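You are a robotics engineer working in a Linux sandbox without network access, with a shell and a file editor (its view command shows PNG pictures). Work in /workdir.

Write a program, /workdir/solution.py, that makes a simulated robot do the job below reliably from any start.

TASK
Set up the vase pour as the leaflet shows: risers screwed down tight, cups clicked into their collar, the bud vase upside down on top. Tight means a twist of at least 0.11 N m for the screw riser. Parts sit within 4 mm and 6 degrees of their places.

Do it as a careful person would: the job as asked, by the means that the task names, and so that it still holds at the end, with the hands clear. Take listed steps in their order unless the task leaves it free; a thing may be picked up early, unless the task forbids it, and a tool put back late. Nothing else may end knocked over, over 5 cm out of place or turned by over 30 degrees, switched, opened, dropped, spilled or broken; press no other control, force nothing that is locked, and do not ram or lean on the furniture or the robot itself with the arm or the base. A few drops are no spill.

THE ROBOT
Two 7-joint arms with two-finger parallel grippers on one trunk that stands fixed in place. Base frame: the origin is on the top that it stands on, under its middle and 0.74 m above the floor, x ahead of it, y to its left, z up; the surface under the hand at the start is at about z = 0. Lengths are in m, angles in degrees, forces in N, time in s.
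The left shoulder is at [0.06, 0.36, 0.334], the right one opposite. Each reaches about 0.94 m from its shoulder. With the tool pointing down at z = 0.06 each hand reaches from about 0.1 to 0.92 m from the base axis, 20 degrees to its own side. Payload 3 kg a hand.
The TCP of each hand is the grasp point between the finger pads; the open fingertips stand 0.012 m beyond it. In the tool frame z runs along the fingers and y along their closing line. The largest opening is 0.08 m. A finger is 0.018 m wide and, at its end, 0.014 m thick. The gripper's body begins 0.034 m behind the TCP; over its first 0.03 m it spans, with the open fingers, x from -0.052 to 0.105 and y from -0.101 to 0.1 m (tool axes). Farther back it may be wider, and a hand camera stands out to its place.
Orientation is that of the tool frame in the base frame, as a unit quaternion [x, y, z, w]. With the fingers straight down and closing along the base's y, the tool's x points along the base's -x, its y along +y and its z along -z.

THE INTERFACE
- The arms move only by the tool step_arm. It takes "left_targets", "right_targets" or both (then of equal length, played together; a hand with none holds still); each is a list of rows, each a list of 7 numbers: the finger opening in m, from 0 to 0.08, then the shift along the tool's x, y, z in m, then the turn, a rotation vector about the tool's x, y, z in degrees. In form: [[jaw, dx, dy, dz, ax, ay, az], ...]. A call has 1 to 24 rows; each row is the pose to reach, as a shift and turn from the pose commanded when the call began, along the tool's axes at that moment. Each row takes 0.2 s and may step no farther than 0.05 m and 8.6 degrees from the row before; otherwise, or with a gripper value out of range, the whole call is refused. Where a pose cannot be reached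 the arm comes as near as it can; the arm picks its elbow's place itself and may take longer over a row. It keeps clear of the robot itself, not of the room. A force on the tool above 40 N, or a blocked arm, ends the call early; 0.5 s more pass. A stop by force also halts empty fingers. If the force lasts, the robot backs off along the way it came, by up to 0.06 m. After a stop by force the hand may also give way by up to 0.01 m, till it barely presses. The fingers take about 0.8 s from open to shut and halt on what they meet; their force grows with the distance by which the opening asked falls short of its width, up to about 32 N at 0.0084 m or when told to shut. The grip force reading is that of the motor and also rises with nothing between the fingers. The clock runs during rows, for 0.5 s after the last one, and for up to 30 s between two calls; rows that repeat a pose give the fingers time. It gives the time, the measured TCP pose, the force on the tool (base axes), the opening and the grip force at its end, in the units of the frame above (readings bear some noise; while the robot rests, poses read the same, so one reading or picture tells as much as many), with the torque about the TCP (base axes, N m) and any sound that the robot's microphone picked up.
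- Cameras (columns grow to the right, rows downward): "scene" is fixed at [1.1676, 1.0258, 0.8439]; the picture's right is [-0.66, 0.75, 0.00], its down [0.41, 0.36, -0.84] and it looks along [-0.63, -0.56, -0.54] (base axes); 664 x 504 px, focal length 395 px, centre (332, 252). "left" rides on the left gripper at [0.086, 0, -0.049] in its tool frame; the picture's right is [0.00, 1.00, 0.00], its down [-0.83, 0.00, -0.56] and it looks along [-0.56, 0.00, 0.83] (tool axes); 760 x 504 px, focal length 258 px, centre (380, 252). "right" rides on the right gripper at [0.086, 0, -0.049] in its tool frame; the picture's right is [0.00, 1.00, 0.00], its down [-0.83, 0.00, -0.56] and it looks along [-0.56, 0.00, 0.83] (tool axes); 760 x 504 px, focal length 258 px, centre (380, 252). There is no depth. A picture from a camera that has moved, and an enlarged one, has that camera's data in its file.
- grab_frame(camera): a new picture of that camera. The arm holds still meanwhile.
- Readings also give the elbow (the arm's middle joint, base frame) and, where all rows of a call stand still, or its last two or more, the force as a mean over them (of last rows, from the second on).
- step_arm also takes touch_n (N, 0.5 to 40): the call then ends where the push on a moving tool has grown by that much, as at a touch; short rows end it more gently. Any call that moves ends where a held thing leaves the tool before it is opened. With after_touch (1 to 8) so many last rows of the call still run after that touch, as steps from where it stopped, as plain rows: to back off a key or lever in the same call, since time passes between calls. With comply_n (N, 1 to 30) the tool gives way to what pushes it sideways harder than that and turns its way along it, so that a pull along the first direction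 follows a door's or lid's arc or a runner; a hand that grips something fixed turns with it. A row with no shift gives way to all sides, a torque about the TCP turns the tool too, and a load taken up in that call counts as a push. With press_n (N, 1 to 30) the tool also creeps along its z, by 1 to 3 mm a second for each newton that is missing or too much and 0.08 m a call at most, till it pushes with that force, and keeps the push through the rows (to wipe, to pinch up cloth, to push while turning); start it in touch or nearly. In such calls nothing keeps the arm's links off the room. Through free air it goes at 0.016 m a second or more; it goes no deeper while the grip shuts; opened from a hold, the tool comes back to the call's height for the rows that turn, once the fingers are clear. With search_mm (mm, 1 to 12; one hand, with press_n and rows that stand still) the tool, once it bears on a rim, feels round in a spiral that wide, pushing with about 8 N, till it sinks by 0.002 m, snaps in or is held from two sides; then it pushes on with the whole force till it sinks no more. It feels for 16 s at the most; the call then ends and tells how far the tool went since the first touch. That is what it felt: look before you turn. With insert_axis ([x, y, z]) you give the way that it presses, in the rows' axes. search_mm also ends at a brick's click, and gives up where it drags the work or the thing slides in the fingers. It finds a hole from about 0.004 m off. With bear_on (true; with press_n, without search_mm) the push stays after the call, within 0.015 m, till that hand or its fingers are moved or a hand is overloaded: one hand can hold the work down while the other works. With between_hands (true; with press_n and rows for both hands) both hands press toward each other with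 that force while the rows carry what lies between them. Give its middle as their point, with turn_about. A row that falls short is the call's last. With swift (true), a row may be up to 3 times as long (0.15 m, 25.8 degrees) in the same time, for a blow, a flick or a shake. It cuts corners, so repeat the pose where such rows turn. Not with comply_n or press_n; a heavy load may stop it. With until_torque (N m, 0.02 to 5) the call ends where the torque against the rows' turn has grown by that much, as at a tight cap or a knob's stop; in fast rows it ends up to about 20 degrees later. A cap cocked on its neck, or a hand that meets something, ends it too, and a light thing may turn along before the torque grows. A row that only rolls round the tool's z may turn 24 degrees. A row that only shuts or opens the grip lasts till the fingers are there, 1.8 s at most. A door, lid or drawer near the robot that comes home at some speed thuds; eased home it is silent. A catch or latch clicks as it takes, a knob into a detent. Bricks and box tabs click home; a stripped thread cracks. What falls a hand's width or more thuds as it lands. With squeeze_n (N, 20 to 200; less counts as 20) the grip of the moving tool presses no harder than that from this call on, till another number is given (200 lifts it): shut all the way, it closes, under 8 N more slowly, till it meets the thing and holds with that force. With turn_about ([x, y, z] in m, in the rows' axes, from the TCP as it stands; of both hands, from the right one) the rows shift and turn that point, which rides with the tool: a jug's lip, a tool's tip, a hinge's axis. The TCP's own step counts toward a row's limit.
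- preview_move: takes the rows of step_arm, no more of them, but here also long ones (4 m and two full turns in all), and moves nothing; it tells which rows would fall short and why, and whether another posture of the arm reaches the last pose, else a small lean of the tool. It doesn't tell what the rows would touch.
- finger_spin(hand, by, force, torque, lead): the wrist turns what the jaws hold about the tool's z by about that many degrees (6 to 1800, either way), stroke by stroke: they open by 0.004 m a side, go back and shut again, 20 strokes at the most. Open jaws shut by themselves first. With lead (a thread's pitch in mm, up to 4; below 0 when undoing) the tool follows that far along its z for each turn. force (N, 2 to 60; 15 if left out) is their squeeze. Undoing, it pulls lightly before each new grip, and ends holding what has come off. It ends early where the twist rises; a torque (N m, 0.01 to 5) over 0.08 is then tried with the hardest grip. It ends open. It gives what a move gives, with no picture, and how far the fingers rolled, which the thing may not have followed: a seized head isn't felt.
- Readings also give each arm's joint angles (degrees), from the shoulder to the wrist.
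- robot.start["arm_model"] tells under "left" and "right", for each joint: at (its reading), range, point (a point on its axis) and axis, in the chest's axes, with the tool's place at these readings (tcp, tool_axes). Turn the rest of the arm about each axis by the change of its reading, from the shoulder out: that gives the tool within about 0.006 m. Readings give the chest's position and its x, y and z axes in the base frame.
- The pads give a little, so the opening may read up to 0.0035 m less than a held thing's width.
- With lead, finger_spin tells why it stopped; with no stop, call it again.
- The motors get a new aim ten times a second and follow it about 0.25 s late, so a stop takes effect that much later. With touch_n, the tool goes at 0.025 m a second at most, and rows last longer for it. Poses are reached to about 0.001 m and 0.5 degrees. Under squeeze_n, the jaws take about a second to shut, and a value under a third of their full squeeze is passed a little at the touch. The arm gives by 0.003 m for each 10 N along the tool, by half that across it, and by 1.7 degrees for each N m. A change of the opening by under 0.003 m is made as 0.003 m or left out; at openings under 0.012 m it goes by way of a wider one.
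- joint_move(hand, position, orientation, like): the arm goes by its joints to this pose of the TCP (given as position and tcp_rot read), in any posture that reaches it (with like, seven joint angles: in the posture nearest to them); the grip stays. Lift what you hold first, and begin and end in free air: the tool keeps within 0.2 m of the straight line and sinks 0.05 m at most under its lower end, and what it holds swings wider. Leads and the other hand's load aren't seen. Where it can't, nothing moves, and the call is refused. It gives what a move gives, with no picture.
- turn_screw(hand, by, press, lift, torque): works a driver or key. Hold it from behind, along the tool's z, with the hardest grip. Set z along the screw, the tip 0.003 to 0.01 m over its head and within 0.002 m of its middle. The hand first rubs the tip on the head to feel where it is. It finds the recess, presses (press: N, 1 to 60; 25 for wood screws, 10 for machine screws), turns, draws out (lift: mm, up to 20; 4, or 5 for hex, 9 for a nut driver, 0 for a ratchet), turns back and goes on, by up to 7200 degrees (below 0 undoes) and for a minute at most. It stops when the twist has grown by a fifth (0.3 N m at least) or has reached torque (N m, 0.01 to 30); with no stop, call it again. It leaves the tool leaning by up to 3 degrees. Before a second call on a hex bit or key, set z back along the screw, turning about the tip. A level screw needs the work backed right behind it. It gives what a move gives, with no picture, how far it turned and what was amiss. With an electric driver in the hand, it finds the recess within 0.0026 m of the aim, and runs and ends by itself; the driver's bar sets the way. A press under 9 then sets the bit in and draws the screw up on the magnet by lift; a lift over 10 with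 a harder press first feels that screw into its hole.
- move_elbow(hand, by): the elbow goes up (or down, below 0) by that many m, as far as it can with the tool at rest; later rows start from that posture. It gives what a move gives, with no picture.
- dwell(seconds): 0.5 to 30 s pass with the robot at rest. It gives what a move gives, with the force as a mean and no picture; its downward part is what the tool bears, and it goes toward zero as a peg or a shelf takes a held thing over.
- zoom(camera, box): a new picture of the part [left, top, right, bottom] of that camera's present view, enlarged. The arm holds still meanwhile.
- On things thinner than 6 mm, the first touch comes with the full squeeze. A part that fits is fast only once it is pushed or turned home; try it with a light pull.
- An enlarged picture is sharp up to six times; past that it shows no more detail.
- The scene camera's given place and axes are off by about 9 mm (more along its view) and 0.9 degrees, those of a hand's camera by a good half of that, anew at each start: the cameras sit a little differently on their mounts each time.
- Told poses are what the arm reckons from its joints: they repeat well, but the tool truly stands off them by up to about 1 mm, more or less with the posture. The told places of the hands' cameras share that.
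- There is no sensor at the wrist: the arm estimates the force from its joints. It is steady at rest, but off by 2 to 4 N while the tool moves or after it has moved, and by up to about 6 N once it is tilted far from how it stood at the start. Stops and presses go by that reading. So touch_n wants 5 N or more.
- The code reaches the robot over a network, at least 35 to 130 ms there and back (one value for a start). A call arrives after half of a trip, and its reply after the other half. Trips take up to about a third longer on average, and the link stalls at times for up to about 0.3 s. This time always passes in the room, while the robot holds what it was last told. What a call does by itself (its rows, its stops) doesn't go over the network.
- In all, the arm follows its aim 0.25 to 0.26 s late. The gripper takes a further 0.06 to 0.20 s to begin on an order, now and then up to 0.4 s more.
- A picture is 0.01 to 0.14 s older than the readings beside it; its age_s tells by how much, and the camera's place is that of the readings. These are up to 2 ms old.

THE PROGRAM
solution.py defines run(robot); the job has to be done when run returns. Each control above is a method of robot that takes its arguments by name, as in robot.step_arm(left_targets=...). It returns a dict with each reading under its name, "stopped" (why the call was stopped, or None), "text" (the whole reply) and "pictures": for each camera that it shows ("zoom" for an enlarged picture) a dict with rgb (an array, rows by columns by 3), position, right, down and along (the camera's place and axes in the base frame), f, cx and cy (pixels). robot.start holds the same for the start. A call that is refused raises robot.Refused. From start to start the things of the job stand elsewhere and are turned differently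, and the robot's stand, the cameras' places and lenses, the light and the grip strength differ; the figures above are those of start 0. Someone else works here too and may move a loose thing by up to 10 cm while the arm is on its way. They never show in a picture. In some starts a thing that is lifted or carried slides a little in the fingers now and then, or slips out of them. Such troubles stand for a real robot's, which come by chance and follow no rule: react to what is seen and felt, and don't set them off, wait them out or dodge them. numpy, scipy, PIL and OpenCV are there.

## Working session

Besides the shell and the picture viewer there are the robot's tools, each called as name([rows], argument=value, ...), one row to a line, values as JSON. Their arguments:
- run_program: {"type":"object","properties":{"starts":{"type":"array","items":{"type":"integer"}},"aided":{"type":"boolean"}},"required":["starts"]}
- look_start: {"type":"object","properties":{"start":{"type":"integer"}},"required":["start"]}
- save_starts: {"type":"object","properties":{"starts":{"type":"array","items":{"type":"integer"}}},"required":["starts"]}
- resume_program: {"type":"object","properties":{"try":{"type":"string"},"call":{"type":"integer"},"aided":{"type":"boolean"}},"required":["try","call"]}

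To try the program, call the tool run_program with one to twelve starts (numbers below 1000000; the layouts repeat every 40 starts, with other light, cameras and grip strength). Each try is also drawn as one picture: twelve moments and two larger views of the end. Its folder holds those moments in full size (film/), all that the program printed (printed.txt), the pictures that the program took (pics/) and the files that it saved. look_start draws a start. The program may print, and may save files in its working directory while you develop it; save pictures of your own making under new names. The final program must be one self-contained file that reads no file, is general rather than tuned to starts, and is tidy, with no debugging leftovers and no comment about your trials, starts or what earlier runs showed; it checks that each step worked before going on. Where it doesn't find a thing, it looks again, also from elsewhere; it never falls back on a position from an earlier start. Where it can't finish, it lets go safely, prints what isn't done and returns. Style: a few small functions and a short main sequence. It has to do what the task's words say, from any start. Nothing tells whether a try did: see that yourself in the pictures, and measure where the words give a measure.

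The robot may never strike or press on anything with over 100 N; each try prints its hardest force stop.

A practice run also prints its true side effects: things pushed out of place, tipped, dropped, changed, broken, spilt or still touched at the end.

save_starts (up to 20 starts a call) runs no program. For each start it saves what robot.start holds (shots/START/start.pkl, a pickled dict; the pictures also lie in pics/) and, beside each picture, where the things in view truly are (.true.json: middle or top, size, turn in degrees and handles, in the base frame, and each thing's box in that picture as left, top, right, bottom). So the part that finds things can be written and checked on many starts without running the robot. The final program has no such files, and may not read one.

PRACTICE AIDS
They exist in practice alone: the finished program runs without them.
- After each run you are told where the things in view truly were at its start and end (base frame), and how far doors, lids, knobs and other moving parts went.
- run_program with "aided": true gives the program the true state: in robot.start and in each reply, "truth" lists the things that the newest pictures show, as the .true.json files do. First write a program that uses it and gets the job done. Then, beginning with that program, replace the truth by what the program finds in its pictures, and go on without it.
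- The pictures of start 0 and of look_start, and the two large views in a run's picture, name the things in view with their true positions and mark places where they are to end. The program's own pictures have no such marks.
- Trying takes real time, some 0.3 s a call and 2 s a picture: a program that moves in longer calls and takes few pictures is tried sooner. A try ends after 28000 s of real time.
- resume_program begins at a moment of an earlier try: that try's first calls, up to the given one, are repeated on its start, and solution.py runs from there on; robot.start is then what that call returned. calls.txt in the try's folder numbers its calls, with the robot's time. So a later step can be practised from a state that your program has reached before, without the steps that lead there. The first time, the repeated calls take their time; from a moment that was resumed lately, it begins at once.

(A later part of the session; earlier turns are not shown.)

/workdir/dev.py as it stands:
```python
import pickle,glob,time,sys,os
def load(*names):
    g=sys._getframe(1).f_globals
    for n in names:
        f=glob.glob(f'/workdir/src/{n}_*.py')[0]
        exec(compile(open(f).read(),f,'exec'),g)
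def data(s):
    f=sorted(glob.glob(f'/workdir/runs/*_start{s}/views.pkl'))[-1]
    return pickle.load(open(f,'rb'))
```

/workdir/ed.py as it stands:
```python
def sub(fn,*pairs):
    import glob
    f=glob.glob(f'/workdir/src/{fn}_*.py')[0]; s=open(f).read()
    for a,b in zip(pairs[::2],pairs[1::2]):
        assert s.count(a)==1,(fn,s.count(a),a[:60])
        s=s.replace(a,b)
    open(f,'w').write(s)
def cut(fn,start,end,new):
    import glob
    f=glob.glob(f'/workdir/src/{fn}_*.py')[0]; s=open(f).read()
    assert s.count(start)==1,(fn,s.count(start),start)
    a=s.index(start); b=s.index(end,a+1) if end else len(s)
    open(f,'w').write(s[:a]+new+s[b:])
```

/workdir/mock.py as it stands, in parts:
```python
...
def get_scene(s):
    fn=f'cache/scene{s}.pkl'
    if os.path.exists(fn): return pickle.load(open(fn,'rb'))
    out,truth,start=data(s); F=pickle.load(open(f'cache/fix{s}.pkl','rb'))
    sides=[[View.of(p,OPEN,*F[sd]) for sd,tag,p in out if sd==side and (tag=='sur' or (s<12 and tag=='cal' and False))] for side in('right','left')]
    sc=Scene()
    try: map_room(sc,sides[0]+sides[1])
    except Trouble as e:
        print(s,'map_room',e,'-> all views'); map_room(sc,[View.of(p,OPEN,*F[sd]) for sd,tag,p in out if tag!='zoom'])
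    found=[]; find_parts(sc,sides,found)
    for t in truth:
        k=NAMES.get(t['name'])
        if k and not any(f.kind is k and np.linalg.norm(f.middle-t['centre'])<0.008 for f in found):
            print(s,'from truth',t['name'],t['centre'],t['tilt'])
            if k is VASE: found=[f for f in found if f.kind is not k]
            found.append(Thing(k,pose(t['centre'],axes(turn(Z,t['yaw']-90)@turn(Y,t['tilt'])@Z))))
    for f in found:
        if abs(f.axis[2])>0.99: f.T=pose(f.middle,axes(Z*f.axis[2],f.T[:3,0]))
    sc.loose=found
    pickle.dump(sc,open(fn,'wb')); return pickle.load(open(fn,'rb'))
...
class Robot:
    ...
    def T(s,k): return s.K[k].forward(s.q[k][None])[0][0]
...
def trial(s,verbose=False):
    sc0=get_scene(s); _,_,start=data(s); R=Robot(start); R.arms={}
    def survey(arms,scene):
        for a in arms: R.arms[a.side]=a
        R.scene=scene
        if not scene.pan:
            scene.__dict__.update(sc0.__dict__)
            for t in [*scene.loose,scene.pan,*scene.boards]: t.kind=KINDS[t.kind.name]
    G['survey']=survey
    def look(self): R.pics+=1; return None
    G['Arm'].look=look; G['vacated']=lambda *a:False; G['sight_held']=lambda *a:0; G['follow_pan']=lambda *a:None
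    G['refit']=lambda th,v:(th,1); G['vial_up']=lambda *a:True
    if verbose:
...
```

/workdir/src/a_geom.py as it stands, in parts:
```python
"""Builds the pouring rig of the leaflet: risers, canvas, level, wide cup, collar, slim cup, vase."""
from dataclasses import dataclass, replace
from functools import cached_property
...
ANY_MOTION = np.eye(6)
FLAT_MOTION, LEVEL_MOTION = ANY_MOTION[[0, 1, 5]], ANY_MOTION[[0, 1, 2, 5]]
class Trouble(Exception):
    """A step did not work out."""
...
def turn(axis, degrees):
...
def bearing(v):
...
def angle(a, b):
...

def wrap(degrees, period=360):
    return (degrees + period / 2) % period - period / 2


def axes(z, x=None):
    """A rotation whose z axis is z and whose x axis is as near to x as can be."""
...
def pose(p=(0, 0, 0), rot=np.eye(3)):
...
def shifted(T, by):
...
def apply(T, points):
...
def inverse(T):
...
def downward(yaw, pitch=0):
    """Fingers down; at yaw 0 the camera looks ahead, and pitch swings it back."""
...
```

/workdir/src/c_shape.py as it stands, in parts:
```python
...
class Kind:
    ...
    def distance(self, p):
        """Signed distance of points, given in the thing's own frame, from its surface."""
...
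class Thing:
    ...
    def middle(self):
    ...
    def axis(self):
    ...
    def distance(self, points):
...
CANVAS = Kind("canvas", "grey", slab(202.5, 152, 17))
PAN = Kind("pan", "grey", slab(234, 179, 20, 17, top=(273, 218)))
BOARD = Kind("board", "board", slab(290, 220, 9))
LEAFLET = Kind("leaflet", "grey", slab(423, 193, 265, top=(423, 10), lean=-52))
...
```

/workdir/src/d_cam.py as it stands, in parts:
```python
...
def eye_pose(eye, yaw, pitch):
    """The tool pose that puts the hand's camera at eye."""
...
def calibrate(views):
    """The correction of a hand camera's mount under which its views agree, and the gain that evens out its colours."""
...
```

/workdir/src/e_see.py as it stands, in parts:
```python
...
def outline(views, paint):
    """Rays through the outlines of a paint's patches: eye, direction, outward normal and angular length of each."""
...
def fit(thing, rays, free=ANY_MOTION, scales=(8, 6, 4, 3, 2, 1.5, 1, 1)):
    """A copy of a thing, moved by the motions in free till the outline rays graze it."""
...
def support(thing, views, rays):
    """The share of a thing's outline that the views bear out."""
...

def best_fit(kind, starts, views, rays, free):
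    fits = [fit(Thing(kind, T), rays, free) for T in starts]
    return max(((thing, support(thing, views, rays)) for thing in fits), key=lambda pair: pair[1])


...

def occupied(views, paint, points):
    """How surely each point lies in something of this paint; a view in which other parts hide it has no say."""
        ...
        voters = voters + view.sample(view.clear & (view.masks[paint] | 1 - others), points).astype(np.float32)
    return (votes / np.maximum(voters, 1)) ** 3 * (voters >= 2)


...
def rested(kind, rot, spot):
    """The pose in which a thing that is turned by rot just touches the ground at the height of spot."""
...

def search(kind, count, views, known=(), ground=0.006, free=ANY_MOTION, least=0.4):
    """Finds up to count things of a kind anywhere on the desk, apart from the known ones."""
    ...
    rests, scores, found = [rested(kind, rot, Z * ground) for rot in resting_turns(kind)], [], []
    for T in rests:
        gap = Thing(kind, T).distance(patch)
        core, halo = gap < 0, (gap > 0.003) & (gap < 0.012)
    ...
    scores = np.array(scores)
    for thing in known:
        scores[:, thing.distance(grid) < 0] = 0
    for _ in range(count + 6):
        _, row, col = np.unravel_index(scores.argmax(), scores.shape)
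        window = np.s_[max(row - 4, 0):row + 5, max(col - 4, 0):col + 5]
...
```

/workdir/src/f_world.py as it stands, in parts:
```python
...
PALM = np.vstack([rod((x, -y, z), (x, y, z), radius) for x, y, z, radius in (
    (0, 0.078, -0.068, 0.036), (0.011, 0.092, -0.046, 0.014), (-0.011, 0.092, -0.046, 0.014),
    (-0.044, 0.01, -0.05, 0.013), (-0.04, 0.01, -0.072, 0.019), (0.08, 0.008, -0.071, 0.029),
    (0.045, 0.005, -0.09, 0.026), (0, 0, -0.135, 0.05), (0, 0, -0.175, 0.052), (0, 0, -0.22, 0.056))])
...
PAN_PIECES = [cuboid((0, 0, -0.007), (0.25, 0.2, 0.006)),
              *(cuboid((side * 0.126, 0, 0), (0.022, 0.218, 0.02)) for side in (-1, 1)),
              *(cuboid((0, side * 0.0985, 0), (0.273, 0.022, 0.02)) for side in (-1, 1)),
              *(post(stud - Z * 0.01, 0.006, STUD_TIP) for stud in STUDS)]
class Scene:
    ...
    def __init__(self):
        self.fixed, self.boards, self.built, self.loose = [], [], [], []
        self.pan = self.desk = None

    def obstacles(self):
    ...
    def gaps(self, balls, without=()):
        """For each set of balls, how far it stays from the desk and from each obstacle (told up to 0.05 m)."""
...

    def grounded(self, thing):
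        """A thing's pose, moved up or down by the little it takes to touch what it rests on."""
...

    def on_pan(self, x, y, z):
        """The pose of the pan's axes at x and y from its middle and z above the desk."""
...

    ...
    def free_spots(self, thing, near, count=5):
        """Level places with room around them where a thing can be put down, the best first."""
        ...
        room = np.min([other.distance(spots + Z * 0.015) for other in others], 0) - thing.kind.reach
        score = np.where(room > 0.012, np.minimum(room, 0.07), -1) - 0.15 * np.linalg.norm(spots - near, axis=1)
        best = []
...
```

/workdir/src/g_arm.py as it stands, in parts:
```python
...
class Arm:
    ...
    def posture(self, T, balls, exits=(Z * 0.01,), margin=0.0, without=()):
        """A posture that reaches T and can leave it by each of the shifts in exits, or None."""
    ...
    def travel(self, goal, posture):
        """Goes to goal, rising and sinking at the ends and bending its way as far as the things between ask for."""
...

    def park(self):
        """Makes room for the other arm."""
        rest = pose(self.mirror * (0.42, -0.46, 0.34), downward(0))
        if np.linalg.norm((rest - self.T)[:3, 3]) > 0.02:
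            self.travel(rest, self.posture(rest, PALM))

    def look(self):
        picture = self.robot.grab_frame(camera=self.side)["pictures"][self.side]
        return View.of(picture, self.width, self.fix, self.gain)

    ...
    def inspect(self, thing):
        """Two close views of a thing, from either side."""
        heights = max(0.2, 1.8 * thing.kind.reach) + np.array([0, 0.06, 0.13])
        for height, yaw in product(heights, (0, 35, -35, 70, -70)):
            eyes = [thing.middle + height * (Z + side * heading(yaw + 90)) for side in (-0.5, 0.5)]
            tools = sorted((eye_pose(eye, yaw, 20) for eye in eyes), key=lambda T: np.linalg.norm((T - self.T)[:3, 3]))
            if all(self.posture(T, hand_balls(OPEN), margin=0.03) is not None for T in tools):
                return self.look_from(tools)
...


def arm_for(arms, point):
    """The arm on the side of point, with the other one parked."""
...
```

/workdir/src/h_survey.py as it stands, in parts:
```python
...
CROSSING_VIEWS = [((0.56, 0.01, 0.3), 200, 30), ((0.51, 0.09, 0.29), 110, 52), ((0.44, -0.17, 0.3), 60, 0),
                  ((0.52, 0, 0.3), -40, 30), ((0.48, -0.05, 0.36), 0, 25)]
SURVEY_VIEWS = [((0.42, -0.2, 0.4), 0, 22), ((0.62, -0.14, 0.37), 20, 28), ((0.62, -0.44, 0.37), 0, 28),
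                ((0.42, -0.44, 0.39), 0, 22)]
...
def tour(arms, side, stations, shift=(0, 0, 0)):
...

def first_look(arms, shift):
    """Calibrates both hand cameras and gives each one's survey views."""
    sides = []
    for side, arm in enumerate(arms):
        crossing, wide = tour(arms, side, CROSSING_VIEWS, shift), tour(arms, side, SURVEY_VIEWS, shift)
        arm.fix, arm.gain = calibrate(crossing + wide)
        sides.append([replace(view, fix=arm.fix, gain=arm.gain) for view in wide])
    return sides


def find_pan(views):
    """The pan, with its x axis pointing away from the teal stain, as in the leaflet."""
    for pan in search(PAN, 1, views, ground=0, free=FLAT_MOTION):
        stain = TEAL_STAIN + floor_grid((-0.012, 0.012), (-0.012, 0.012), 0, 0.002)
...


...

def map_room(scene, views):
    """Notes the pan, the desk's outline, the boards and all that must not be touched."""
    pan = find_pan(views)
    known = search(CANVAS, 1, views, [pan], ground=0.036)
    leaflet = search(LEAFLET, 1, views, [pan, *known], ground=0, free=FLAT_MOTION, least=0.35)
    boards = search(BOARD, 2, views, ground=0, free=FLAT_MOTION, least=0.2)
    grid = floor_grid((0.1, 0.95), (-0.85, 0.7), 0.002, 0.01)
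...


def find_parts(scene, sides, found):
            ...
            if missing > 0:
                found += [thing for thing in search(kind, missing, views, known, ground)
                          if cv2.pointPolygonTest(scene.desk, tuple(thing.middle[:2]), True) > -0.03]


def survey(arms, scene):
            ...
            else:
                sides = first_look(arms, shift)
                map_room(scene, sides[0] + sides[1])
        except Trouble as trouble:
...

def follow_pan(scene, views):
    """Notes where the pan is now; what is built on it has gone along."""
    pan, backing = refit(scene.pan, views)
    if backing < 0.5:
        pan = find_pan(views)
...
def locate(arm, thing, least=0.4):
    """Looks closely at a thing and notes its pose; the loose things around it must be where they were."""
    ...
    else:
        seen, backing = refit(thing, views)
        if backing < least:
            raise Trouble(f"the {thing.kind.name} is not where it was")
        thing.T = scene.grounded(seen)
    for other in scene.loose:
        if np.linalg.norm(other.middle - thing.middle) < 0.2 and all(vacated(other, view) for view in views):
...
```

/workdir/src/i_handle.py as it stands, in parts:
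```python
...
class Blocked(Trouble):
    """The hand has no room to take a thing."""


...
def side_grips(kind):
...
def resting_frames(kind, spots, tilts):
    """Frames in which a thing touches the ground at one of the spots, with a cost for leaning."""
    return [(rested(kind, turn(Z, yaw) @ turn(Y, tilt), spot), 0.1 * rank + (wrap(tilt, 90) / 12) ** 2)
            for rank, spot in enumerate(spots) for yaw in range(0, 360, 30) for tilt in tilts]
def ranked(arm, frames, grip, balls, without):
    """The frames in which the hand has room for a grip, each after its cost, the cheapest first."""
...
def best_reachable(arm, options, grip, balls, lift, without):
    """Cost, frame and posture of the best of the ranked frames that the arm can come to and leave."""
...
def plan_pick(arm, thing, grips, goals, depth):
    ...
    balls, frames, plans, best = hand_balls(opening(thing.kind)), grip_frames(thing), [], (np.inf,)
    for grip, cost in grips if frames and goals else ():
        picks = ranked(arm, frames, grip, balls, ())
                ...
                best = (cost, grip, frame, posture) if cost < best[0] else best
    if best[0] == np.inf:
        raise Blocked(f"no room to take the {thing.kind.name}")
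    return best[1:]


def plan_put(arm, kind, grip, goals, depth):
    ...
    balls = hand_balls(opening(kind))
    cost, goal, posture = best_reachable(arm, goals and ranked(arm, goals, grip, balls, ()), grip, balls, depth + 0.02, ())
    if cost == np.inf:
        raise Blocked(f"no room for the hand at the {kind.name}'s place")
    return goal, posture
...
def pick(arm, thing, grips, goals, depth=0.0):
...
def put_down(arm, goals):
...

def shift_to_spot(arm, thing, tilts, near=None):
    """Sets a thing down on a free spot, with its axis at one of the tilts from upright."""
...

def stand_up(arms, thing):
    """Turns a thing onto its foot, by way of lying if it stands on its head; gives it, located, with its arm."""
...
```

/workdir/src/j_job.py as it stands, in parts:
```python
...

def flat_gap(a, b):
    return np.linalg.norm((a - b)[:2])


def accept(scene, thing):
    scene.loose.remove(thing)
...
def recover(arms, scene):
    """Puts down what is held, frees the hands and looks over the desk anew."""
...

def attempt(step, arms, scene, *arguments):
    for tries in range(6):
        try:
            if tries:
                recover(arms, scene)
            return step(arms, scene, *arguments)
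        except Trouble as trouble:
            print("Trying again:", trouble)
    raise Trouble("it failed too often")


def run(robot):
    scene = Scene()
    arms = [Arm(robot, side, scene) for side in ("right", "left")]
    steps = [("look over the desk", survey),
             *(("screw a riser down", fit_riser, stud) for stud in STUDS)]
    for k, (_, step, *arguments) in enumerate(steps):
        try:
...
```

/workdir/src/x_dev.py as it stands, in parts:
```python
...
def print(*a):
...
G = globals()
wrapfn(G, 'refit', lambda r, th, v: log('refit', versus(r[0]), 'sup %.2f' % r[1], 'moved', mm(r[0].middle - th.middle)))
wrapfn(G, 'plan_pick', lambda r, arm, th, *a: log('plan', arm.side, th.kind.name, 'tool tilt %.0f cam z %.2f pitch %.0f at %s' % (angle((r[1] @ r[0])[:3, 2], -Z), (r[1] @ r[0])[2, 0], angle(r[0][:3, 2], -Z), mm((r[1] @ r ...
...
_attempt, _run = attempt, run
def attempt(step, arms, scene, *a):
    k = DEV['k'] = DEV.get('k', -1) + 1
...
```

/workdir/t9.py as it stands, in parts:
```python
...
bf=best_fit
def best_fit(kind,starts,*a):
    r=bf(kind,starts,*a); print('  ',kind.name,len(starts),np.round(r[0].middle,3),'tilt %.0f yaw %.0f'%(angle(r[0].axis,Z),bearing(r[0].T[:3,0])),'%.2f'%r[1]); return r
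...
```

View /workdir/m.png

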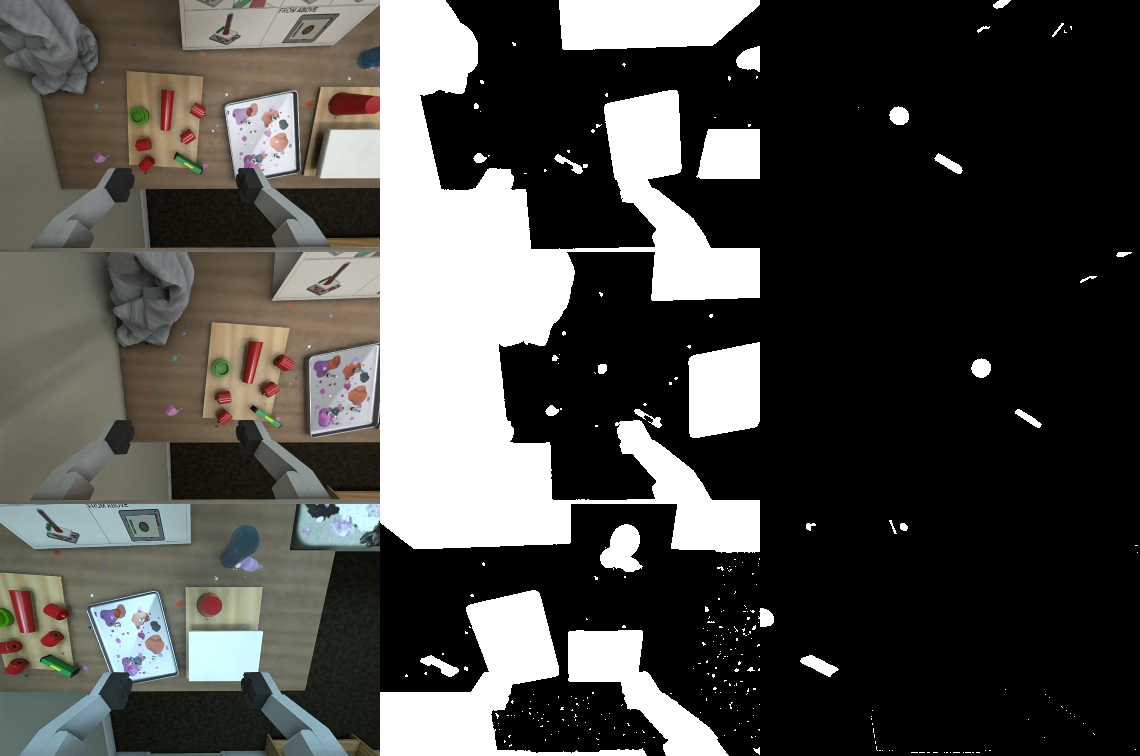

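```bash
cd /workdir; python3 - <<'E'
from ed import *
cut('e','def best_fit','def occupied','''def best_fit(kind, starts, views, rays, free, doubt=lambda thing: 0):
    """The best of the fits from several starting poses, and its support; doubt counts against a fit."""
    fits = [fit(Thing(kind, T), rays, free) for T in starts]
    return max(((thing, support(thing, views, rays)) for thing in fits), key=lambda pair: pair[1] - doubt(pair[0]))


def refit(thing, views, doubt):
    """A thing fitted anew to views, either way round and standing level if that suits them, and its support."""
    kind, rays = thing.kind, outline(views, thing.kind.paint)
    starts = [thing.T, thing.T @ pose(rot=turn(X, 180))][:1 + kind.round]
    best, backing = best_fit(kind, starts, views, rays, ANY_MOTION,
                             lambda fitted: doubt(fitted) + 0.04 * (fitted.axis @ thing.axis < 0))
    if abs(best.axis[2]) > 0.9:
        start = pose(best.middle, axes(Z * best.axis[2], best.T[:3, 0]))
        level, level_backing = best_fit(kind, [start], views, rays, LEVEL_MOTION)
        if level_backing > 0.94 * backing:
            return level, level_backing
    return best, backing


''')
sub('e',"    return (votes / np.maximum(voters, 1)) ** 3 * (voters >= 2)","    return np.where(voters >= 2, (votes / np.maximum(voters, 1)) ** 3, 0.3)",
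 "def search(kind, count, views, known=(), ground=0.006, free=ANY_MOTION, least=0.4):","def search(kind, count, views, known=(), ground=0.0, free=FLAT_MOTION, least=0.4, doubt=lambda thing: 0):",
 "    for T in rests:\n","    for thing in known:\n        taken[(thing.kind.paint == kind.paint) & (thing.distance(grid + Z * (thing.middle[2] - z)) < 0)] = 0\n    for T in rests:\n",
 "best_fit(kind, starts, views, rays, free)\n        scores","best_fit(kind, starts, views, rays, free, doubt)\n        scores")
cut('f','    def grounded(self','    def on_pan','''    def drop(self, thing):
        """How far a thing is above the desk, a board, the pan's floor or the canvas; below 0 if sunk in."""
        floors = [other for other in self.obstacles() if other.kind in (BOARD, CANVAS, PAN_PIECES[0].kind)]
        under = (other.distance(thing.skin + Z * 0.01 * np.arange(-1, 2)[:, None, None]) for other in floors)
        return min([thing.skin[:, 2].min(), *(gaps[1].min() for gaps in under)])

    def doubt(self, thing):
        """A cost for a pose in which a thing floats or is sunk."""
        return np.clip(40 * (abs(self.drop(thing)) - 0.003), 0, 0.25)

''')
cut('f','    def drop(self','    def doubt','''    def drop(self, thing):
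        """How far a thing is above the desk, a board, the pan's floor or the canvas; below 0 if sunk in."""
        skin, floor = thing.skin, 0
        for other in self.obstacles():
            if other.kind in (BOARD, CANVAS, PAN_PIECES[0].kind) and other.middle[2] < thing.middle[2] - 0.005:
                over = (np.abs(apply(inverse(other.T), skin)) < other.kind.half)[:, :2].all(1)
                floor = np.maximum(floor, over * (other.middle[2] + other.kind.half[2]))
        return (skin[:, 2] - floor).min()

''')
sub('f',"np.minimum(room, 0.07)","np.minimum(room, 0.09)","        self.pan = self.desk = None\n","        self.pan, self.desk, self.cleared = None, None, []\n")
sub('h',"search(PAN, 1, views, ground=0, free=FLAT_MOTION)","search(PAN, 1, views)",
 "search(CANVAS, 1, views, [pan], ground=0.036)","search(CANVAS, 1, views, [pan], 0.036, ANY_MOTION)",
 "search(LEAFLET, 1, views, [pan, *known], ground=0, free=FLAT_MOTION, least=0.35)","search(LEAFLET, 1, views + crossing, [pan, *known], least=0.35)",
 "search(BOARD, 2, views, ground=0, free=FLAT_MOTION, least=0.2)","search(BOARD, 2, views, least=0.2)",
 "def map_room(scene, views):","def map_room(scene, views, crossing):",
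 "search(kind, missing, views, known, ground)\n","search(kind, missing, views, known, ground, ANY_MOTION, doubt=scene.doubt)\n",
 '''                sides = first_look(arms, shift)
                map_room(scene, sides[0] + sides[1])''','''                sides, crossing = first_look(arms, shift)
                map_room(scene, sides[0] + sides[1], crossing)''',
 "    pan, backing = refit(scene.pan, views)\n",'    pan, backing = best_fit(PAN, [scene.pan.T], views, outline(views, PAN.paint), FLAT_MOTION)\n',
 "refit(thing, views)\n","refit(thing, views, scene.doubt)\n",
 "        thing.T = scene.grounded(seen)\n","        drop = scene.drop(seen)\n        thing.T = shifted(seen.T, -Z * drop * (abs(drop) < 0.004))\n")
cut('h','def first_look','def find_pan','''def first_look(arms, shift):
    """Calibrates both hand cameras; gives each one's survey views, and the crossing views of both."""
    sides, crossing = [], []
    for side, arm in enumerate(arms):
        close, wide = tour(arms, side, CROSSING_VIEWS, shift), tour(arms, side, SURVEY_VIEWS, shift)
        arm.fix, arm.gain = calibrate(close + wide)
        sides.append([replace(view, fix=arm.fix, gain=arm.gain) for view in wide])
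        crossing += [replace(view, fix=arm.fix, gain=arm.gain) for view in close]
    return sides, crossing


''')
cut('g','    def park(self','    def look(self','''    def park(self):
        """Makes room for the other arm."""
        if self.T[1, 3] * self.mirror[1] > -0.39 or self.T[2, 3] < 0.3:
            for x, y in product((0.42, 0.52), (-0.46, -0.4)):
                rest = pose(self.mirror * (x, y, 0.34), downward(0))
                if (posture := self.posture(rest, PALM)) is not None:
                    return self.travel(rest, posture)

''')
cut('g','        heights = max(0.2','            tools = sorted','''        heights = max(0.2, 1.8 * thing.kind.reach) + np.array([0, 0.06, 0.13])
        outward = bearing(thing.middle - self.chain.points[0])
        for height, yaw, back in product(heights, outward + np.array([0, 40, -40]), (0.1, 0.5, -0.2)):
            eyes = [thing.middle + height * (Z + turn(Z, yaw) @ (-back, side, 0)) for side in (-0.55, 0.55)]
''')
sub('g',"sorted((eye_pose(eye, yaw, 20) for eye in eyes), key=lambda T: np.linalg.norm((T - self.T)[:3, 3]))","[eye_pose(eye, yaw, 22 - 50 * back) for eye in eyes]")
sub('i','''    """The hand has no room to take a thing."""
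''','''    """The hand has no room at a point."""

    def __init__(self, text, point):
        super().__init__(text)
        self.point = point
''','''    if best[0] == np.inf:
        raise Blocked(f"no room to take the {thing.kind.name}")
''','''    if best[0] == np.inf:
        at_goal = goals and not any(ranked(arm, goals, grip, balls, [thing]) for grip, _ in grips)
        raise Blocked(f"no room to handle the {thing.kind.name}", goals[0][0][:3, 3] if at_goal else thing.middle)
''',"""{kind.name}'s place")""","""{kind.name}'s place", goals[0][0][:3, 3])""",
"best_reachable(arm, goals and ranked(","best_reachable(arm, ranked(",
"for grip, cost in grips if frames and goals else ():","for grip, cost in grips if frames else ():","at_goal = goals and not any","at_goal = not any",
'''    return [(rested(kind, turn(Z, yaw)''','''    if not spots:
        raise Trouble(f"no free spot for the {kind.name}")
    return [(rested(kind, turn(Z, yaw)''')
cut('i','def shift_to_spot','def stand_up','''def shift_to_spot(arm, thing, tilts):
    """Sets a thing down on a free spot, with its axis at one of the tilts from upright."""
    spots = arm.scene.free_spots(thing, (2 * thing.middle + arm.scene.pan.middle) / 3)
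    goals = resting_frames(thing.kind, spots, tilts)
    pick(arm, thing, side_grips(thing.kind), goals)
    return put_down(arm, goals)


def make_room(arms, scene, point):
    """Moves the loose thing that most crowds a point to a free spot, the same way up."""
    things = [thing for thing in scene.loose if thing.kind is not CANVAS and thing.distance(point) < 0.2
              and all(flat_gap(thing.middle, spot) > 0.015 for spot in scene.cleared)]
    for thing in sorted(things, key=lambda thing: thing.distance(point) - thing.middle[2]):
        arm = arm_for(arms, thing.middle)
        tilt = 90 * round(angle(locate(arm, thing).axis, Z) / 90)
        with suppress(Blocked):
            return scene.cleared.append(shift_to_spot(arm, thing, {tilt, -tilt % 360}).middle)
    raise Trouble("nothing can be moved out of the way")


''')
cut('j','def flat_gap','def accept','')
sub('a',"def wrap(","def flat_gap(a, b):\n    return np.linalg.norm((a - b)[:2])\n\n\ndef wrap(","from dataclasses","from contextlib import suppress\nfrom dataclasses")
cut('j','def attempt','def run','''def attempt(step, arms, scene, *arguments):
    """Does a step; after trouble it sorts things out and tries again."""
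    trouble = None
    for _ in range(10):
        try:
            if isinstance(trouble, Blocked) and not any(arm.held for arm in arms):
                make_room(arms, scene, trouble.point)
            elif trouble:
                recover(arms, scene)
            return step(arms, scene, *arguments)
        except Trouble as latest:
            trouble = latest
            print("Trying again:", trouble)
    raise trouble


''')
E
sed -i "s/    try: map_room(sc,sides\[0\]+sides\[1\])/    map_room(sc,sides[0]+sides[1],[View.of(p,OPEN,*F[sd]) for sd,tag,p in out if tag=='cal'])/; /except Trouble as e:/d; /map_room',e/d" mock.py
sed -i "s/G\['refit'\]=lambda th,v:/G['refit']=lambda th,v,d:/" mock.py; sed -i "s/lambda r, th, v: log('refit'/lambda r, th, v, d: log('refit'/" src/x_dev.py
cat > mall.sh <<'E'
(python3 mock.py 0 2 4 6 8 10 12 14 16 $1 > o1.txt 2>&1 &  python3 mock.py 1 3 5 7 9 11 13 15 $1 > o2.txt 2>&1; wait); cat o1.txt o2.txt | uniq -c | cut -c5-200
E
export OMP_NUM_THREADS=1; rm -f cache/scene*; bash mall.sh
```

```text
 10 Trying again: no place to see the riser from
  1 Not done (no place to see the riser from): screw a riser down; screw a riser down; screw a riser down; screw a riser down
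  1 0 sim 35 s, calls 23, pics 4, cpu 7 built 0
 10 Trying again: no place to see the riser from
  1 Not done (no place to see the riser from): screw a riser down; screw a riser down; screw a riser down
  1 2 sim 240 s, calls 47, pics 13, cpu 9 built 1
  1 4 from truth slim cup [0.539, -0.164, 0.026] 89
 10 Trying again: no place to see the riser from
  1 Not done (no place to see the riser from): screw a riser down; screw a riser down; screw a riser down; screw a riser down
  1 4 sim 39 s, calls 25, pics 4, cpu 6 built 0
  1 Trying again: no room to handle the riser
  1 6 sim 951 s, calls 184, pics 60, cpu 13 built 4
  3 Trying again: no room to handle the riser
  1 Trying again: nothing can be moved out of the way
  1 Trying again: no room to handle the riser
  1 Trying again: nothing can be moved out of the way
  1 Trying again: no room to handle the riser
  1 Trying again: nothing can be moved out of the way
  1 Trying again: no room to handle the riser
  1 Trying again: nothing can be moved out of the way
  1 Trying again: no room to handle the riser
  1 Trying again: nothing can be moved out of the way
  1 Not done (nothing can be moved out of the way): screw a riser down
  1 8 sim 790 s, calls 180, pics 75, cpu 11 built 3
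  1 10 from truth slim cup [0.463, -0.175, 0.026] 79
 10 Trying again: no place to see the riser from
  1 Not done (no place to see the riser from): screw a riser down; screw a riser down; screw a riser down; screw a riser down
  1 10 sim 39 s, calls 25, pics 4, cpu 7 built 0
  1 Trying again: no room to handle the riser
  1 12 sim 955 s, calls 188, pics 58, cpu 11 built 4
  1 14 sim 930 s, calls 170, pics 52, cpu 10 built 4
  4 Trying again: no room to handle the riser
  1 Trying again: nothing can be moved out of the way
  1 Trying again: no room to handle the riser
  1 Trying again: nothing can be moved out of the way
  1 Trying again: no room to handle the riser
  1 Trying again: nothing can be moved out of the way
  1 Trying again: no room to handle the riser
  1 Trying again: nothing can be moved out of the way
  1 Trying again: no room to handle the riser
  1 Trying again: nothing can be moved out of the way
  1 Not done (nothing can be moved out of the way): screw a riser down; screw a riser down; screw a riser down
  1 16 sim 378 s, calls 126, pics 59, cpu 9 built 1
  1 1 from truth bud vase [0.334, 0.379, 0.061] 0
  1 1 sim 867 s, calls 130, pics 44, cpu 5 built 4
 10 Trying again: no place to see the riser from
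  1 Not done (no place to see the riser from): screw a riser down; screw a riser down; screw a riser down; screw a riser down
  1 3 sim 38 s, calls 24, pics 4, cpu 7 built 0
  1 5 from truth wide cup [0.329, 0.37, 0.038] 0
 10 Trying again: no place to see the riser from
  1 Not done (no place to see the riser from): screw a riser down; screw a riser down; screw a riser down; screw a riser down
  1 5 sim 4 s, calls 2, pics 0, cpu 5 built 0
 10 Trying again: no place to see the riser from
  1 Not done (no place to see the riser from): screw a riser down; screw a riser down; screw a riser down; screw a riser down
  1 7 sim 39 s, calls 25, pics 4, cpu 6 built 0
 10 Trying again: no place to see the riser from
  1 Not done (no place to see the riser from): screw a riser down; screw a riser down; screw a riser down
  1 9 sim 241 s, calls 48, pics 13, cpu 7 built 1
  1 Trying again: no room to handle the riser
  1 11 sim 949 s, calls 185, pics 60, cpu 10 built 4
  1 Traceback (most recent call last):
  1   File "/workdir/mock.py", line 86, in <module>
  1     try: trial(int(s),'-v' in sys.argv)
  1          ~~~~~^^^^^^^^^^^^^^^^^^^^^^^^^
  1   File "/workdir/mock.py", line 83, in trial
  1     t=time.time(); G['run'](R); print(s,'sim %.0f s, calls %d, pics %d, cpu %.0f'%(R.t,R.n,R.pics,time.time()-t),'built',len(R.scene.built),flush=True)
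  1                    ~~~~~~~~^^^
  1   File "/workdir/src/j_job.py", line 102, in run
  1     arm.park()
  1     ~~~~~~~~^^
  1   File "/workdir/src/g_arm.py", line 115, in park
  1     return self.travel(rest, posture)
  1            ~~~~~~~~~~~^^^^^^^^^^^^^^^
  1   File "/workdir/src/g_arm.py", line 103, in travel
  1     raise Trouble(f"no free way for the {self.side} arm")
  1 sol.Trouble: no free way for the right arm
 10 Trying again: no place to see the riser from
  1 Not done (no place to see the riser from): screw a riser down; screw a riser down; screw a riser down; screw a riser down
  3 Trying again: no room to handle the riser
  1 15 sim 1013 s, calls 226, pics 72, cpu 12 built 4
```

```bash
cd /workdir && wc -l src/*.py && cat src/a_geom.py src/b_kin.py src/c_shape.py
```

```text
   97 src/a_geom.py
   75 src/b_kin.py
   98 src/c_shape.py
  156 src/d_cam.py
  143 src/e_see.py
  113 src/f_world.py
  159 src/g_arm.py
  130 src/h_survey.py
  218 src/i_handle.py
  102 src/j_job.py
   48 src/x_base.py
   16 src/x_cal.py
   69 src/x_dev.py
   23 src/x_e1.py
   15 src/x_e2.py
 1462 total
"""Builds the pouring rig of the leaflet: risers, canvas, level, wide cup, collar, slim cup, vase."""
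from contextlib import suppress
from dataclasses import dataclass, replace
from functools import cached_property
from itertools import product

import cv2
import numpy as np
from scipy.optimize import least_squares
from scipy.spatial.transform import Rotation

X, Y, Z = np.eye(3)
OPEN = 0.08
ANY_MOTION = np.eye(6)
FLAT_MOTION, LEVEL_MOTION = ANY_MOTION[[0, 1, 5]], ANY_MOTION[[0, 1, 2, 5]]


class Trouble(Exception):
    """A step did not work out."""


# ---------------------------------------------------------------- geometry

def unit(v):
    v = np.asarray(v, float)
    return v / (np.linalg.norm(v, axis=-1, keepdims=True) + 1e-12)


def turn(axis, degrees):
    return Rotation.from_rotvec(unit(axis) * np.radians(degrees)).as_matrix()


def heading(degrees):
    return turn(Z, degrees) @ X


def bearing(v):
    return np.degrees(np.arctan2(v[1], v[0]))


def angle(a, b):
    return np.degrees(np.arccos(np.clip(unit(a) @ unit(b), -1, 1)))


def flat_gap(a, b):
    return np.linalg.norm((a - b)[:2])


def wrap(degrees, period=360):
    return (degrees + period / 2) % period - period / 2


def axes(z, x=None):
    """A rotation whose z axis is z and whose x axis is as near to x as can be."""
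    z = unit(z)
    x = np.eye(3)[np.argmin(np.abs(z))] if x is None else x
    x = unit(x - z * (x @ z))
    return np.column_stack([x, np.cross(z, x), z])


def pose(p=(0, 0, 0), rot=np.eye(3)):
    T = np.eye(4)
    T[:3, :3], T[:3, 3] = rot, p
    return T


def shifted(T, by):
    return pose(T[:3, 3] + by, T[:3, :3])


def apply(T, points):
    return np.asarray(points) @ T[:3, :3].T + T[:3, 3]


def inverse(T):
    return pose(-T[:3, :3].T @ T[:3, 3], T[:3, :3].T)


def nudge(v):
    """The small motion given by three shifts and a rotation vector."""
    return pose(v[:3], Rotation.from_rotvec(v[3:6]).as_matrix())


def downward(yaw, pitch=0):
    """Fingers down; at yaw 0 the camera looks ahead, and pitch swings it back."""
    return turn(Z, yaw) @ turn(Y, pitch) @ np.diag([-1.0, 1.0, -1.0])


def line(A, B, step, degrees):
    """Evenly spaced poses from A (left out) to B."""
    shift = B[:3, 3] - A[:3, 3]
    spin = Rotation.from_matrix(A[:3, :3].T @ B[:3, :3]).as_rotvec()
    n = max(1, int(np.ceil(max(np.linalg.norm(shift) / step, np.degrees(np.linalg.norm(spin)) / degrees))))
    return [pose(A[:3, 3] + shift * t, A[:3, :3] @ Rotation.from_rotvec(spin * t).as_matrix())
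            for t in np.arange(1, n + 1) / n]


# ---------------------------------------------------------------- arm kinematics

class Chain:
    """One arm's kinematics, for a batch of postures at a time."""

    def __init__(self, start, side):
        model = start["arm_model"][side]
        chest = pose(start["chest position"], np.transpose(start["chest axes"]))
        self.zero, self.limits = np.radians(model["at"]), np.radians(model["range"])
        self.points, self.axes = apply(chest, model["point"]), unit(model["axis"]) @ chest[:3, :3].T
        tool = Rotation.from_matrix(np.transpose(model["tool_axes"])).as_matrix()
        self.tool = chest @ pose(model["tcp"], tool)
        self.cross = np.array([np.cross(np.eye(3), a) for a in self.axes])

    def forward(self, q):
        """Tool poses, and a point and the direction of every joint's axis."""
        rot, shift = np.broadcast_to(np.eye(3), (len(q), 3, 3)), np.zeros((len(q), 3))
        points, directions = [], []
        for point, axis, K, a in zip(self.points, self.axes, self.cross, (q - self.zero).T[:, :, None, None]):
            points.append(rot @ point + shift)
            directions.append(rot @ axis)
            rot = rot @ (np.eye(3) + np.sin(a) * K + (1 - np.cos(a)) * (K @ K))
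            shift = points[-1] - rot @ point
        T = np.tile(np.eye(4), (len(q), 1, 1))
        T[:, :3, :3], T[:, :3, 3] = rot, shift
        return T @ self.tool, np.stack(points, 1), np.stack(directions, 1)

    def solve(self, q, goal, rounds, free=np.ones(7)):
        """Least joint motion toward goal, as the arm itself does it. Gives postures and which arrived."""
        for _ in range(rounds):
            T, points, directions = self.forward(q)
            spin = Rotation.from_matrix(goal[..., :3, :3] @ T[:, :3, :3].transpose(0, 2, 1)).as_rotvec()
            error = np.hstack([goal[..., :3, 3] - T[:, :3, 3], spin])
            if np.abs(error).max() < 2e-4:
                break
            J = np.concatenate([np.cross(directions, T[:, None, :3, 3] - points), directions], 2) * free[:, None]
            step = (J @ np.linalg.solve(J.transpose(0, 2, 1) @ J + 1e-4 * np.eye(6), error[..., None]))[..., 0]
            q = q + step / np.maximum(1, np.abs(step).max(1, keepdims=True) / 0.4)
        return q, np.abs(error).max(1) < 1e-3

    def room(self, q):
        """Degrees left to the nearest joint limit or to a stretched elbow."""
        margin = np.minimum(q - self.limits[:, 0], self.limits[:, 1] - q).min(-1)
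        return np.minimum(np.degrees(margin), np.degrees(q[..., 3]) - 35)

    def strain(self, q):
        """A cost for a swung-out elbow, a twisted forearm and joints near their limits."""
        return (q[..., 2] / 1.2) ** 2 + (q[..., 4] / 2) ** 2 + np.maximum(1 - self.room(q) / 25, 0)

    def postures(self, goal):
        """Elbow-up postures that reach goal, the most comfortable first."""
        swivel = np.radians([0, 20, -20, 40, -40, 65, -65])
        q = np.tile(np.radians([0, 15, 0, 110, 0, 60, 0]), (len(swivel), 1))
        wrist = goal[:3, 3] - 0.23 * goal[:3, 2] - self.points[0]
        q[:, 0], q[:, 2] = np.arctan2(wrist[1], wrist[0]) * self.axes[0, 2] - swivel, swivel
        have = self.forward(q[:1])[0][0]
        twist = Rotation.from_matrix(have[:3, :3].T @ goal[:3, :3]).as_quat()
        q[:, 6] += 2 * np.arctan2(twist[2], twist[3]) * np.sign(self.axes[6] @ self.tool[:3, 2])
        q, arrived = self.solve(q, goal, 25, np.array([1.0, 1, 0, 1, 1, 1, 1]))
        middle = self.limits.mean(1)
        q = middle + wrap(q - middle, 2 * np.pi)
        return [q[i] for i in np.argsort(self.strain(q)) if arrived[i] and self.room(q[i]) > 8]

    def follow(self, q, poses):
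        """The postures that the arm passes through along poses, or None if it cannot follow them."""
        path = []
        for T in poses:
            ahead, arrived = self.solve(q[None], T, 6)
            if not arrived[0] or self.room(ahead[0]) < 5 or np.abs(ahead[0] - q).max() > 0.5:
                return None
            q = ahead[0]
            path.append(q)




# ---------------------------------------------------------------- shapes

CORNERS = np.array([[x, y, z] for x in (-1, 1) for y in (-1, 1) for z in (-1, 1)], float)


def lathed(*profile):
    """The sections of a round thing, from (height, radius) pairs in mm."""
    return np.array([[z, 0, 0, r, 0] for z, r in profile]) / 1000


def slab(length, width, height, radius=0, top=None, lean=0):
    """The sections of a boxy thing, in mm; top is its length and width up there, lean the top's shift along y."""
    return np.array([[z, x / 2 - radius, y / 2 - radius, radius, shift]
                     for z, (x, y), shift in ((0, (length, width), 0), (height, top or (length, width), lean))]) / 1000


class Kind:
    """A shape as a stack of tapering pieces along z, with its origin at half height."""

    def __init__(self, name, paint, sections):
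        self.name, self.paint, self.height, self.round = name, paint, sections[-1, 0], not sections[0, 1]
        sections = sections - [self.height / 2, 0, 0, 0, 0]
        self.pieces = [(low, high) for low, high in zip(sections, sections[1:]) if high[0] > low[0]]
        around = np.array([heading(a) for a in np.arange(11.25, 360, 22.5)])
        square = np.clip(around * 1.7, -1, 1)
        self.skin = np.vstack([square * [x, y, 0] + r * around + [0, shift, z] for low, high in self.pieces
                               for z, x, y, r, shift in np.linspace(low, high, 2 + int((high[0] - low[0]) / 0.02))])
        self.reach = np.linalg.norm(self.skin, axis=1).max()
        self.half = np.abs(sections[:, [1, 2, 0]]).max(0) + sections[:, 3].max() * (X + Y)

    def distance(self, p):
        """Signed distance of points, given in the thing's own frame, from its surface."""
        best = np.inf
        for low, high in self.pieces:
            share = np.clip((p[..., 2] - low[0]) / (high[0] - low[0]), 0, 1)
            x, y, r, shift = (low[k] + share * (high[k] - low[k]) if high[k] != low[k] else low[k] for k in (1, 2, 3, 4))
            side = corner_distance(np.abs(p[..., 0]) - x, np.abs(p[..., 1] - shift) - y) - r
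            best = np.minimum(best, corner_distance(side, np.maximum(low[0] - p[..., 2], p[..., 2] - high[0])))
        return best


def corner_distance(a, b):
    return np.sqrt(np.maximum(a, 0) ** 2 + np.maximum(b, 0) ** 2) + np.minimum(np.maximum(a, b), 0)


@dataclass(eq=False)
class Thing:
    kind: Kind
    T: np.ndarray

    @property
    def middle(self):
        return self.T[:3, 3]

    @property
    def axis(self):
        return self.T[:3, 2]

    @property
    def skin(self):
        return apply(self.T, self.kind.skin)

    def distance(self, points):
        return self.kind.distance(apply(inverse(self.T), points))


def cuboid(middle, size, frame=np.eye(4)):
    """A plain obstacle, given in m."""
    return Thing(Kind("obstacle", None, slab(*np.multiply(size, 1000))), frame @ pose(middle))


def post(foot, radius, height, frame=np.eye(4)):
    kind = Kind("obstacle", None, lathed((0, radius * 1000), (height * 1000, radius * 1000)))
    return Thing(kind, frame @ pose(foot + Z * height / 2))


RISER = Kind("riser", "red", lathed((0, 17.9), (35, 17.9), (35, 5.8), (45, 4.5)))
SLIM = Kind("slim cup", "red", lathed((0, 15), (115, 18.6)))
WIDE = Kind("wide cup", "red", lathed((0, 35.2), (75, 22.3)))
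COLLAR = Kind("collar", "green", lathed((0, 27.5), (14, 27.5), (14, 20.3), (25, 20.3)))
VASE = Kind("vase", "blue", lathed((0, 25.2), (70, 24.2), (104, 28.6)))
LEVEL = Kind("level", "level", slab(97, 15.6, 27))
CANVAS = Kind("canvas", "grey", slab(202.5, 152, 17))
PAN = Kind("pan", "grey", slab(234, 179, 20, 17, top=(273, 218)))
BOARD = Kind("board", "board", slab(290, 220, 9))
LEAFLET = Kind("leaflet", "grey", slab(423, 193, 265, top=(423, 10), lean=-52))
STUDS = np.array([[x, y, 0] for x in (-0.0635, 0.0635) for y in (-0.038, 0.038)])
STUD_TIP, THREAD_START, NUT_TOP, THREAD_PITCH = 0.028, 0.020, 0.012, 0.00125


def finger_boxes(jaw):
    """Middles and half sizes of the boxes that hold the fingers, in the tool frame."""
    links = [(0.007, 0.003, 0.007, 0.009), (0.012, -0.012, 0.007, 0.007), (0.017, -0.022, 0.008, 0.006),
             (0.019, -0.034, 0.009, 0.008)]
    return [(np.array([0, side * (jaw / 2 + y), z]), np.array([0.0095, dy, dz]))
            for side in (-1, 1) for y, z, dy, dz in links]
```

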